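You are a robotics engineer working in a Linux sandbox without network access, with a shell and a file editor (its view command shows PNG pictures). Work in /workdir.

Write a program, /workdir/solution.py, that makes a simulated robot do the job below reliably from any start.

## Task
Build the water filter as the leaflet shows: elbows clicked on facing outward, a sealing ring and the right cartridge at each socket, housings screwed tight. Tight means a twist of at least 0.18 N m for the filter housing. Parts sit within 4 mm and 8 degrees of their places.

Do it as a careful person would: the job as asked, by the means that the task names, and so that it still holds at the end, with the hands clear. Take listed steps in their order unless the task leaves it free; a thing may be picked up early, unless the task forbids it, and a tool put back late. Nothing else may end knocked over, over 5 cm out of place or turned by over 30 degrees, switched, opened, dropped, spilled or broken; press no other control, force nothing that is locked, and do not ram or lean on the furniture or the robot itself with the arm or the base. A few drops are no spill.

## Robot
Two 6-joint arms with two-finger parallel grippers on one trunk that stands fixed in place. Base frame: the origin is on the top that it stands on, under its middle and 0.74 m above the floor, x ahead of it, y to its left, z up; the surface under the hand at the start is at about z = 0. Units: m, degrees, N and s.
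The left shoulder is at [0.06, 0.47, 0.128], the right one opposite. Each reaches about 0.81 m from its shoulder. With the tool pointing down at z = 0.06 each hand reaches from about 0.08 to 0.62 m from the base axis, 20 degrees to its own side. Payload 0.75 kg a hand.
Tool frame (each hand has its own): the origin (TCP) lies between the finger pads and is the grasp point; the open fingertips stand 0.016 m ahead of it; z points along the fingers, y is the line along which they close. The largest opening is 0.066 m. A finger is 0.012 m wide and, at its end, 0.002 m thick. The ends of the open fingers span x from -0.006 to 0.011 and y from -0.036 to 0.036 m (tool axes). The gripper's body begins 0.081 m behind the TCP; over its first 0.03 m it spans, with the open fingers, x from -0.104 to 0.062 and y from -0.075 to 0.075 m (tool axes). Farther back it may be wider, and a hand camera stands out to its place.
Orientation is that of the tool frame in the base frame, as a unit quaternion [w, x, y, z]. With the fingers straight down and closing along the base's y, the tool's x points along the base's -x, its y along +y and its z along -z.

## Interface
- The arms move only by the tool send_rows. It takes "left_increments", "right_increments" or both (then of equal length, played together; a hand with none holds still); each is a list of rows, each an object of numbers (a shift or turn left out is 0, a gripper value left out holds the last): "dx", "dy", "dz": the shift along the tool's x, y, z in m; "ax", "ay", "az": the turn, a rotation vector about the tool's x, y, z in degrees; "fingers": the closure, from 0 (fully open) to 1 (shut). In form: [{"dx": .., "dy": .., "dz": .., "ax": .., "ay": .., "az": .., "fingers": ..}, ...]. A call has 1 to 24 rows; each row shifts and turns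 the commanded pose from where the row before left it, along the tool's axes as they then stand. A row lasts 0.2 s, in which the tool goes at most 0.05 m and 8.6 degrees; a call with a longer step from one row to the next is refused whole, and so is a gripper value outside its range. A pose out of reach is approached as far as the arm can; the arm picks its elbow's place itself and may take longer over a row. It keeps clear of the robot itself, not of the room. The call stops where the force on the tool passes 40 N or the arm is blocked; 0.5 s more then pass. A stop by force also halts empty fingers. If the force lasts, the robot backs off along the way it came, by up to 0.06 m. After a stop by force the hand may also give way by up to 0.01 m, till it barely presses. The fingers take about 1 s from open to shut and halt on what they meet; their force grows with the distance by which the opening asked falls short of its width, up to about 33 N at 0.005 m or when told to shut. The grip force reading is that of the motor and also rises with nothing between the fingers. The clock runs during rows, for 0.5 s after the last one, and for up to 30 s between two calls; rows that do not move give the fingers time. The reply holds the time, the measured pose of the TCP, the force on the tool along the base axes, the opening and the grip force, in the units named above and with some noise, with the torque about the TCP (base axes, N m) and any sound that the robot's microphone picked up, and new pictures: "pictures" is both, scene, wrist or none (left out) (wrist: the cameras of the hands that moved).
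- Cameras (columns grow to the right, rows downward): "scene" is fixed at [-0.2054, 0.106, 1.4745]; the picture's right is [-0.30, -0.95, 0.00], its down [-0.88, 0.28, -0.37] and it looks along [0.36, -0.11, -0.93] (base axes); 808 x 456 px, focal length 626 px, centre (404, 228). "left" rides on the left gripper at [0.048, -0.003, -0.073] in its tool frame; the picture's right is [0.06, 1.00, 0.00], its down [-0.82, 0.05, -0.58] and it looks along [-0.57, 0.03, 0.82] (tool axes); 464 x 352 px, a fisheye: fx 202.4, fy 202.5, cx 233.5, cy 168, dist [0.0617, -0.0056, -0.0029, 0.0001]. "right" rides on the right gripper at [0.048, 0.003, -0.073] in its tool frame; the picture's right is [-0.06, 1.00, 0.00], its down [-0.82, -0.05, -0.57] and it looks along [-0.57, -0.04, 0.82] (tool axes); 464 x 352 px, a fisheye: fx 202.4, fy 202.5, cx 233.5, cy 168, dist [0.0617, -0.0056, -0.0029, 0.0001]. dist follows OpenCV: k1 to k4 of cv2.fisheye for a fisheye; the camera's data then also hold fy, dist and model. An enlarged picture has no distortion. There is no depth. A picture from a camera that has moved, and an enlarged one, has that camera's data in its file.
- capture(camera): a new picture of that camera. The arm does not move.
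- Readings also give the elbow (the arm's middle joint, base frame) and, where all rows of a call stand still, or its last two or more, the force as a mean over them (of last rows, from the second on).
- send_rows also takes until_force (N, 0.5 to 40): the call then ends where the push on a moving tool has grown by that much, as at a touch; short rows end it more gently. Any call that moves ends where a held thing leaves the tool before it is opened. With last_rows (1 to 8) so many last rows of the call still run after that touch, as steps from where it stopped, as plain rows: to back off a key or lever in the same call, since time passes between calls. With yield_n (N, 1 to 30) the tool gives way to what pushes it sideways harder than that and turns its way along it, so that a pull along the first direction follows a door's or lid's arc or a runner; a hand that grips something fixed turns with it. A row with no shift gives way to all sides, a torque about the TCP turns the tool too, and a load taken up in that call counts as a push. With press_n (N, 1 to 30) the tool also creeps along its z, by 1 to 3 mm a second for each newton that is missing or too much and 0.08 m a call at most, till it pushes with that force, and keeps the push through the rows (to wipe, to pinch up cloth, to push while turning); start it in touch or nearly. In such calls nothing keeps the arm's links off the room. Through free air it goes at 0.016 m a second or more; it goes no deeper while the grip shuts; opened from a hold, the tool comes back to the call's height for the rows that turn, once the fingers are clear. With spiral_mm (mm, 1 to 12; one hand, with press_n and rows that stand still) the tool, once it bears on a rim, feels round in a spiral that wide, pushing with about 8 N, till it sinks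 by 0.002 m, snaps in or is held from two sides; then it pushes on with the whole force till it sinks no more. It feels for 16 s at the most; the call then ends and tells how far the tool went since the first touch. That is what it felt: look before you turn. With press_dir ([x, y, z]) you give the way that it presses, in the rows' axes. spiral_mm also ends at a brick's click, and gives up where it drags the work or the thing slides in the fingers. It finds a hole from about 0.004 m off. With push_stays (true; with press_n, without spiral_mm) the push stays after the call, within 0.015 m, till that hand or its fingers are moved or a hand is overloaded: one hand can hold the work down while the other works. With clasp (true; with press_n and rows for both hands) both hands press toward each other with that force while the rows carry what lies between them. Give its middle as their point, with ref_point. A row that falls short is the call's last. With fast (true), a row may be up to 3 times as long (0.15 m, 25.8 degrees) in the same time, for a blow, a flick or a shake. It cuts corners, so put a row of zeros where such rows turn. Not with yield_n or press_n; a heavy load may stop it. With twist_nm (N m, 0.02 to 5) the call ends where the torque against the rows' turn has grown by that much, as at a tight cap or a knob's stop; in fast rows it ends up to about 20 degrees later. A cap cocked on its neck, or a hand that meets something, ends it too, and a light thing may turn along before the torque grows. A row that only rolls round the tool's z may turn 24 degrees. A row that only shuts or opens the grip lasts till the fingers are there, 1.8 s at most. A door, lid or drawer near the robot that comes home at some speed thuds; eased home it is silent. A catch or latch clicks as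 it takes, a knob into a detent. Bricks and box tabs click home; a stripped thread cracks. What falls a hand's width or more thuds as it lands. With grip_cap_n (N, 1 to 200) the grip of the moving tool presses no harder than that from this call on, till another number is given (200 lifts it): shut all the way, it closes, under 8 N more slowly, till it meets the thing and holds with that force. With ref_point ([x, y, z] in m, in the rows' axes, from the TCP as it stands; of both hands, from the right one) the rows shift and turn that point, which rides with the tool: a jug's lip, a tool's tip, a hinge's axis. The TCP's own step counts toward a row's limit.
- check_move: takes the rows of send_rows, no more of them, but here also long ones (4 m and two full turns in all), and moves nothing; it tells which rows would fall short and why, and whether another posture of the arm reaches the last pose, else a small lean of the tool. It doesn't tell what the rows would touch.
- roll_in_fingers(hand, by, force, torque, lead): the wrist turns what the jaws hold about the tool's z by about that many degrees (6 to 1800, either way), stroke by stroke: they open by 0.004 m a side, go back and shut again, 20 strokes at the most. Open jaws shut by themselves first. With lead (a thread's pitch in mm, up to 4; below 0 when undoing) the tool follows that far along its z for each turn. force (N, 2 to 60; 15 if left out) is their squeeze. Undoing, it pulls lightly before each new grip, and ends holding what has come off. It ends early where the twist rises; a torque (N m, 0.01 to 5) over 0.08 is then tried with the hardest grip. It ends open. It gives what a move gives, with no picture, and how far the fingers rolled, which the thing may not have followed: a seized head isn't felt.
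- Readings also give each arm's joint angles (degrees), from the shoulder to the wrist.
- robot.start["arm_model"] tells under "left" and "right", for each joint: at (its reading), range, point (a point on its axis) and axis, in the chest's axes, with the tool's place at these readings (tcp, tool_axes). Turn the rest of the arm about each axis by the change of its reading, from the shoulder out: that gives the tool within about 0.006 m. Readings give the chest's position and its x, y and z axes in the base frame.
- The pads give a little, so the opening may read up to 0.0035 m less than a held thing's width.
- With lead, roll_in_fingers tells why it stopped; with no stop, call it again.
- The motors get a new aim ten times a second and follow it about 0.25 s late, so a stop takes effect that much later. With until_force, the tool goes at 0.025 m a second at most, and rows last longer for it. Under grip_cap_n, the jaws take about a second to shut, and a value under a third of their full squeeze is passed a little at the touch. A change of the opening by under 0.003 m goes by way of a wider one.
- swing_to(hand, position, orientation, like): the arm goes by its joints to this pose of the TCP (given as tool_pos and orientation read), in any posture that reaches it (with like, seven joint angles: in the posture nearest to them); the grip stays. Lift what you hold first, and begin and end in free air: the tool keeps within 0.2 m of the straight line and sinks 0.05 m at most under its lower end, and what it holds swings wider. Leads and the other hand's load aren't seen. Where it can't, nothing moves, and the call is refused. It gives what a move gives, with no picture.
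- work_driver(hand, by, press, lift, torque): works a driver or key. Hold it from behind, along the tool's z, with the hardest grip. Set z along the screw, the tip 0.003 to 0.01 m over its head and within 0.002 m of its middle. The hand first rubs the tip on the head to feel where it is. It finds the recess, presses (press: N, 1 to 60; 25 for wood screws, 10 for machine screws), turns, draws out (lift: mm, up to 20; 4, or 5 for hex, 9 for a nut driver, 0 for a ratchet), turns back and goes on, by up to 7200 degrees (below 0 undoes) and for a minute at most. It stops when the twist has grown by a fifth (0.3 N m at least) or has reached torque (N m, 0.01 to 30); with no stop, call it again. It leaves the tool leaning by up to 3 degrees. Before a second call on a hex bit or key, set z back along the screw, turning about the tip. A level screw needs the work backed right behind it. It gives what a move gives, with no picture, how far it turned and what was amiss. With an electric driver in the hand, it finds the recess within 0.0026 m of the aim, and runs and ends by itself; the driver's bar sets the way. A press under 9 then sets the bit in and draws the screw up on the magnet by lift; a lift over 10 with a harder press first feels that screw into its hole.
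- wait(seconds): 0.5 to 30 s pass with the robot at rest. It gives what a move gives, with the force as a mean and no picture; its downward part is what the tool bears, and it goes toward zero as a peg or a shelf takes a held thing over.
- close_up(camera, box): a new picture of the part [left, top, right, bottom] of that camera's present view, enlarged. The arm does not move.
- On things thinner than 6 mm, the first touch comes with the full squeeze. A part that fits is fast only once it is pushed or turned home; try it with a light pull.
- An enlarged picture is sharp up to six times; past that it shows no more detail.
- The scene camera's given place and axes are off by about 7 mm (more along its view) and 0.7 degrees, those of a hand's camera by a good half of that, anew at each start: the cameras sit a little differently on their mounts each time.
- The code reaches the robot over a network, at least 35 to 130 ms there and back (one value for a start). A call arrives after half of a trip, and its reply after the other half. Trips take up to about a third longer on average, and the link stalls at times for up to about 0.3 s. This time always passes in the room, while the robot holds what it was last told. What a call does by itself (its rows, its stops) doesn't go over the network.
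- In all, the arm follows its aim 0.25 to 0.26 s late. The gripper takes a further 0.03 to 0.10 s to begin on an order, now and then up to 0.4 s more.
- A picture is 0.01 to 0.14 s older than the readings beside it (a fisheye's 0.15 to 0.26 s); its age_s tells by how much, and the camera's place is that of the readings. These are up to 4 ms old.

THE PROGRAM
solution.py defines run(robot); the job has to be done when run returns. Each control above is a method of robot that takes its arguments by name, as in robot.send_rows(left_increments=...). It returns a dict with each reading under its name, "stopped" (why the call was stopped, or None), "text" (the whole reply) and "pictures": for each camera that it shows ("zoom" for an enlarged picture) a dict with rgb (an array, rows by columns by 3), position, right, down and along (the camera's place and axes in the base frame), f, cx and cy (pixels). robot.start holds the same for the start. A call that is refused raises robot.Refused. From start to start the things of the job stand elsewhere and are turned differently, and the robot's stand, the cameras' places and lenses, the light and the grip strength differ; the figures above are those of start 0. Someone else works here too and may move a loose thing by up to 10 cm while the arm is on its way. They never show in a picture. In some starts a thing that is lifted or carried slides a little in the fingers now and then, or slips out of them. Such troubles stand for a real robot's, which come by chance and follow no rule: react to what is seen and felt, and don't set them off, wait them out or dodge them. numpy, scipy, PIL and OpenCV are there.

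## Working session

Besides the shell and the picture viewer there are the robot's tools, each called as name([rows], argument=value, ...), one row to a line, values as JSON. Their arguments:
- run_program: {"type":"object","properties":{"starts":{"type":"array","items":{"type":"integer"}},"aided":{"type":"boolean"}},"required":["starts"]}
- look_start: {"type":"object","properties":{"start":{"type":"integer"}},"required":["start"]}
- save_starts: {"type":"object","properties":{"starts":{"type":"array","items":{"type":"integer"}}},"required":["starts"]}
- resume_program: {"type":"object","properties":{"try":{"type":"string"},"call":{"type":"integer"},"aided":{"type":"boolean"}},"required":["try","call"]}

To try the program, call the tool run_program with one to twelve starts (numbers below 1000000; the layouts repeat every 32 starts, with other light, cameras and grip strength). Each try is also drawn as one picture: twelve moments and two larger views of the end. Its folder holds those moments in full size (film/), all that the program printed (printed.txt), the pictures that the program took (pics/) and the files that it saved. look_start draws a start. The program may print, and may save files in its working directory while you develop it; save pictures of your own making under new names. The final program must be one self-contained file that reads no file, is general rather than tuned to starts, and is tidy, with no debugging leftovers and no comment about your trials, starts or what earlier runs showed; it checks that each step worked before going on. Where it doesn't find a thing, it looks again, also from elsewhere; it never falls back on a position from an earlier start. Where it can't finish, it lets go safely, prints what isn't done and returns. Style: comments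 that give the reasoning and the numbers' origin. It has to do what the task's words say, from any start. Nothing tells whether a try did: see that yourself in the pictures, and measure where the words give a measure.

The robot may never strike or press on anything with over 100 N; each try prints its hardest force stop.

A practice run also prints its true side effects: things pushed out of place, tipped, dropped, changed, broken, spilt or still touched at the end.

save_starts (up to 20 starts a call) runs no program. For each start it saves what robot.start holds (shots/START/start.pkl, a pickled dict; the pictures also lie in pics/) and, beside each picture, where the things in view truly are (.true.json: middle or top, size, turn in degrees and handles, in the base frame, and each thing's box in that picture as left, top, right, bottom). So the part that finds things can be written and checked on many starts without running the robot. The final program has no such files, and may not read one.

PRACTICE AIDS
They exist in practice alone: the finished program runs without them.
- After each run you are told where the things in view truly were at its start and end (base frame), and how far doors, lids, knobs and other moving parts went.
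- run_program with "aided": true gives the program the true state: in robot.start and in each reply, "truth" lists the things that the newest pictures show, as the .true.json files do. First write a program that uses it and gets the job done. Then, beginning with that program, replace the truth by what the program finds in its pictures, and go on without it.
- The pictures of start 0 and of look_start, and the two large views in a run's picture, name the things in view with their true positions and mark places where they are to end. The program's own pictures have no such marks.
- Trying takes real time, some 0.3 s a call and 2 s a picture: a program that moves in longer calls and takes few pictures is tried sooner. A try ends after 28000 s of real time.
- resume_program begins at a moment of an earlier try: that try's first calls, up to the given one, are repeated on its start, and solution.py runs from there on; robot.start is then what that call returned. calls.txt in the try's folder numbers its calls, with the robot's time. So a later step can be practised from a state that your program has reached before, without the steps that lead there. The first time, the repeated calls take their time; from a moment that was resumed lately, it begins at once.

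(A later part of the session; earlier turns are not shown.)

```bash
cd /workdir; python3 - <<'EOF'
import glob,re
for r in sorted(glob.glob('runs/044_*')):
    L=open(r+'/spy.txt').read().splitlines()
    seq=[];out=[]
    for l in L:
        m=re.match(r'>> (\d+) twist (\S+) z (\S+)',l)
        if m: seq.append((int(m[1]),float(m[2]),float(m[3])))
    # groups of consecutive calls
    groups=[];cur=[]
    for s in seq:
        if cur and s[0]-cur[-1][0]>1: groups.append(cur);cur=[]
        cur.append(s)
    groups.append(cur)
    print(r[5:],' | '.join(' '.join('%.2f'%t for _,t,_ in g[-5:]) for g in groups if max(t for _,t,_ in g)>0.27))
EOF
```

```text
044_start107 -0.19 -0.03 0.25 0.30 0.38 | -0.14 0.08 0.26 0.38 | -0.21 0.11 0.28 0.40
044_start40 -0.26 -0.12 0.19 0.35 0.45 | -0.20 0.07 0.25 0.42 | -0.24 0.05 0.17 0.44
044_start49 -0.11 0.13 0.31 0.44 | 0.17 0.19 0.27 0.35 0.41 | -0.07 0.07 0.31 0.40
044_start69 -0.24 -0.01 0.25 0.39 | -0.23 0.02 0.26 0.36 0.57 | -0.12 0.08 0.31 0.36 0.41
044_start70 -0.21 0.06 0.23 0.41 | 0.19 0.25 0.34 0.34 0.41 | -0.24 0.09 0.31 0.41
044_start74 -0.18 0.11 0.24 0.44 | -0.13 0.07 0.31 0.35 0.51 | -0.18 0.09 0.25 0.40
044_start77 -0.29 -0.03 0.22 0.36 0.52 | -0.10 0.05 0.25 0.41 | -0.21 0.04 0.20 0.39
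044_start78 -0.22 0.06 0.24 0.44 | 0.00 0.10 0.27 0.35 0.49 | -0.22 0.07 0.25 0.36 0.49
044_start80 -0.19 -0.00 0.18 0.24 0.39 | -0.20 0.05 0.29 0.42 | -0.16 0.03 0.25 0.38
044_start83 -0.23 0.02 0.17 0.37 | -0.20 -0.04 0.19 0.31 0.42 | -0.14 0.05 0.25 0.40
044_start84 -0.11 0.03 0.25 0.45 | -0.18 0.04 0.26 0.42 | -0.22 0.03 0.19 0.37 0.53
044_start90 -0.04 0.14 0.33 0.39 | -0.20 0.01 0.26 0.43 | 0.27 0.29 0.34 0.36 0.37
```

```bash
cd /workdir; sed -n 1,60p solution.py; grep -n -i -E "start [0-9]|trial|earlier run|batch|practice|debug|TODO" solution.py
```

```text
"""Builds the drinking water filter: two elbows, then three each of sealing rings, cartridges and housings.

The arms' readings are off by millimetres and degrees, so all aiming is done with the hands' cameras:
the outlines of the base and the parts are fitted to their pictures, and each sighting of the base
or a board refines a model of the arms' errors. A part is looked at before it is gripped, in the
hand, and once it is fitted. Where a step goes wrong, the hands are cleared, the table is looked
over anew and the step is tried again."""

import contextlib
import copy
import itertools
import math
import re

import cv2
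import numpy as np
from scipy.sparse.csgraph import dijkstra
from scipy.spatial.transform import Rotation


# ---------------------------------------------------------------------------
# Geometry: poses are 4x4 matrices, angles are degrees, lengths are metres.
# ---------------------------------------------------------------------------

X, Y, Z = np.eye(3)


def unit(v):
    v = np.asarray(v, float)
    return v / (np.sqrt((v * v).sum(-1, keepdims=True)) + 1e-12)


def cross(a, b):
    """As np.cross, which is several times slower on small arrays."""
    return a[..., [1, 2, 0]] * b[..., [2, 0, 1]] - a[..., [2, 0, 1]] * b[..., [1, 2, 0]]


def rx(degrees):
    c, s = math.cos(math.radians(degrees)), math.sin(math.radians(degrees))
    return np.array([[1, 0, 0], [0, c, -s], [0, s, c]])


def ry(degrees):
    c, s = math.cos(math.radians(degrees)), math.sin(math.radians(degrees))
    return np.array([[c, 0, s], [0, 1, 0], [-s, 0, c]])


def rz(degrees):
    c, s = math.cos(math.radians(degrees)), math.sin(math.radians(degrees))
    return np.array([[c, -s, 0], [s, c, 0], [0, 0, 1]])


def pose(position=(0, 0, 0), axes=None):
    T = np.eye(4)
    T[:3, 3] = position
    if axes is not None:
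        T[:3, :3] = axes
    return T


352:    """The pose within the covariance whose outline meets most edges, by narrowing random trials."""
363:        # The wider the trials are strewn, the wider an edge must reach to catch one.
```

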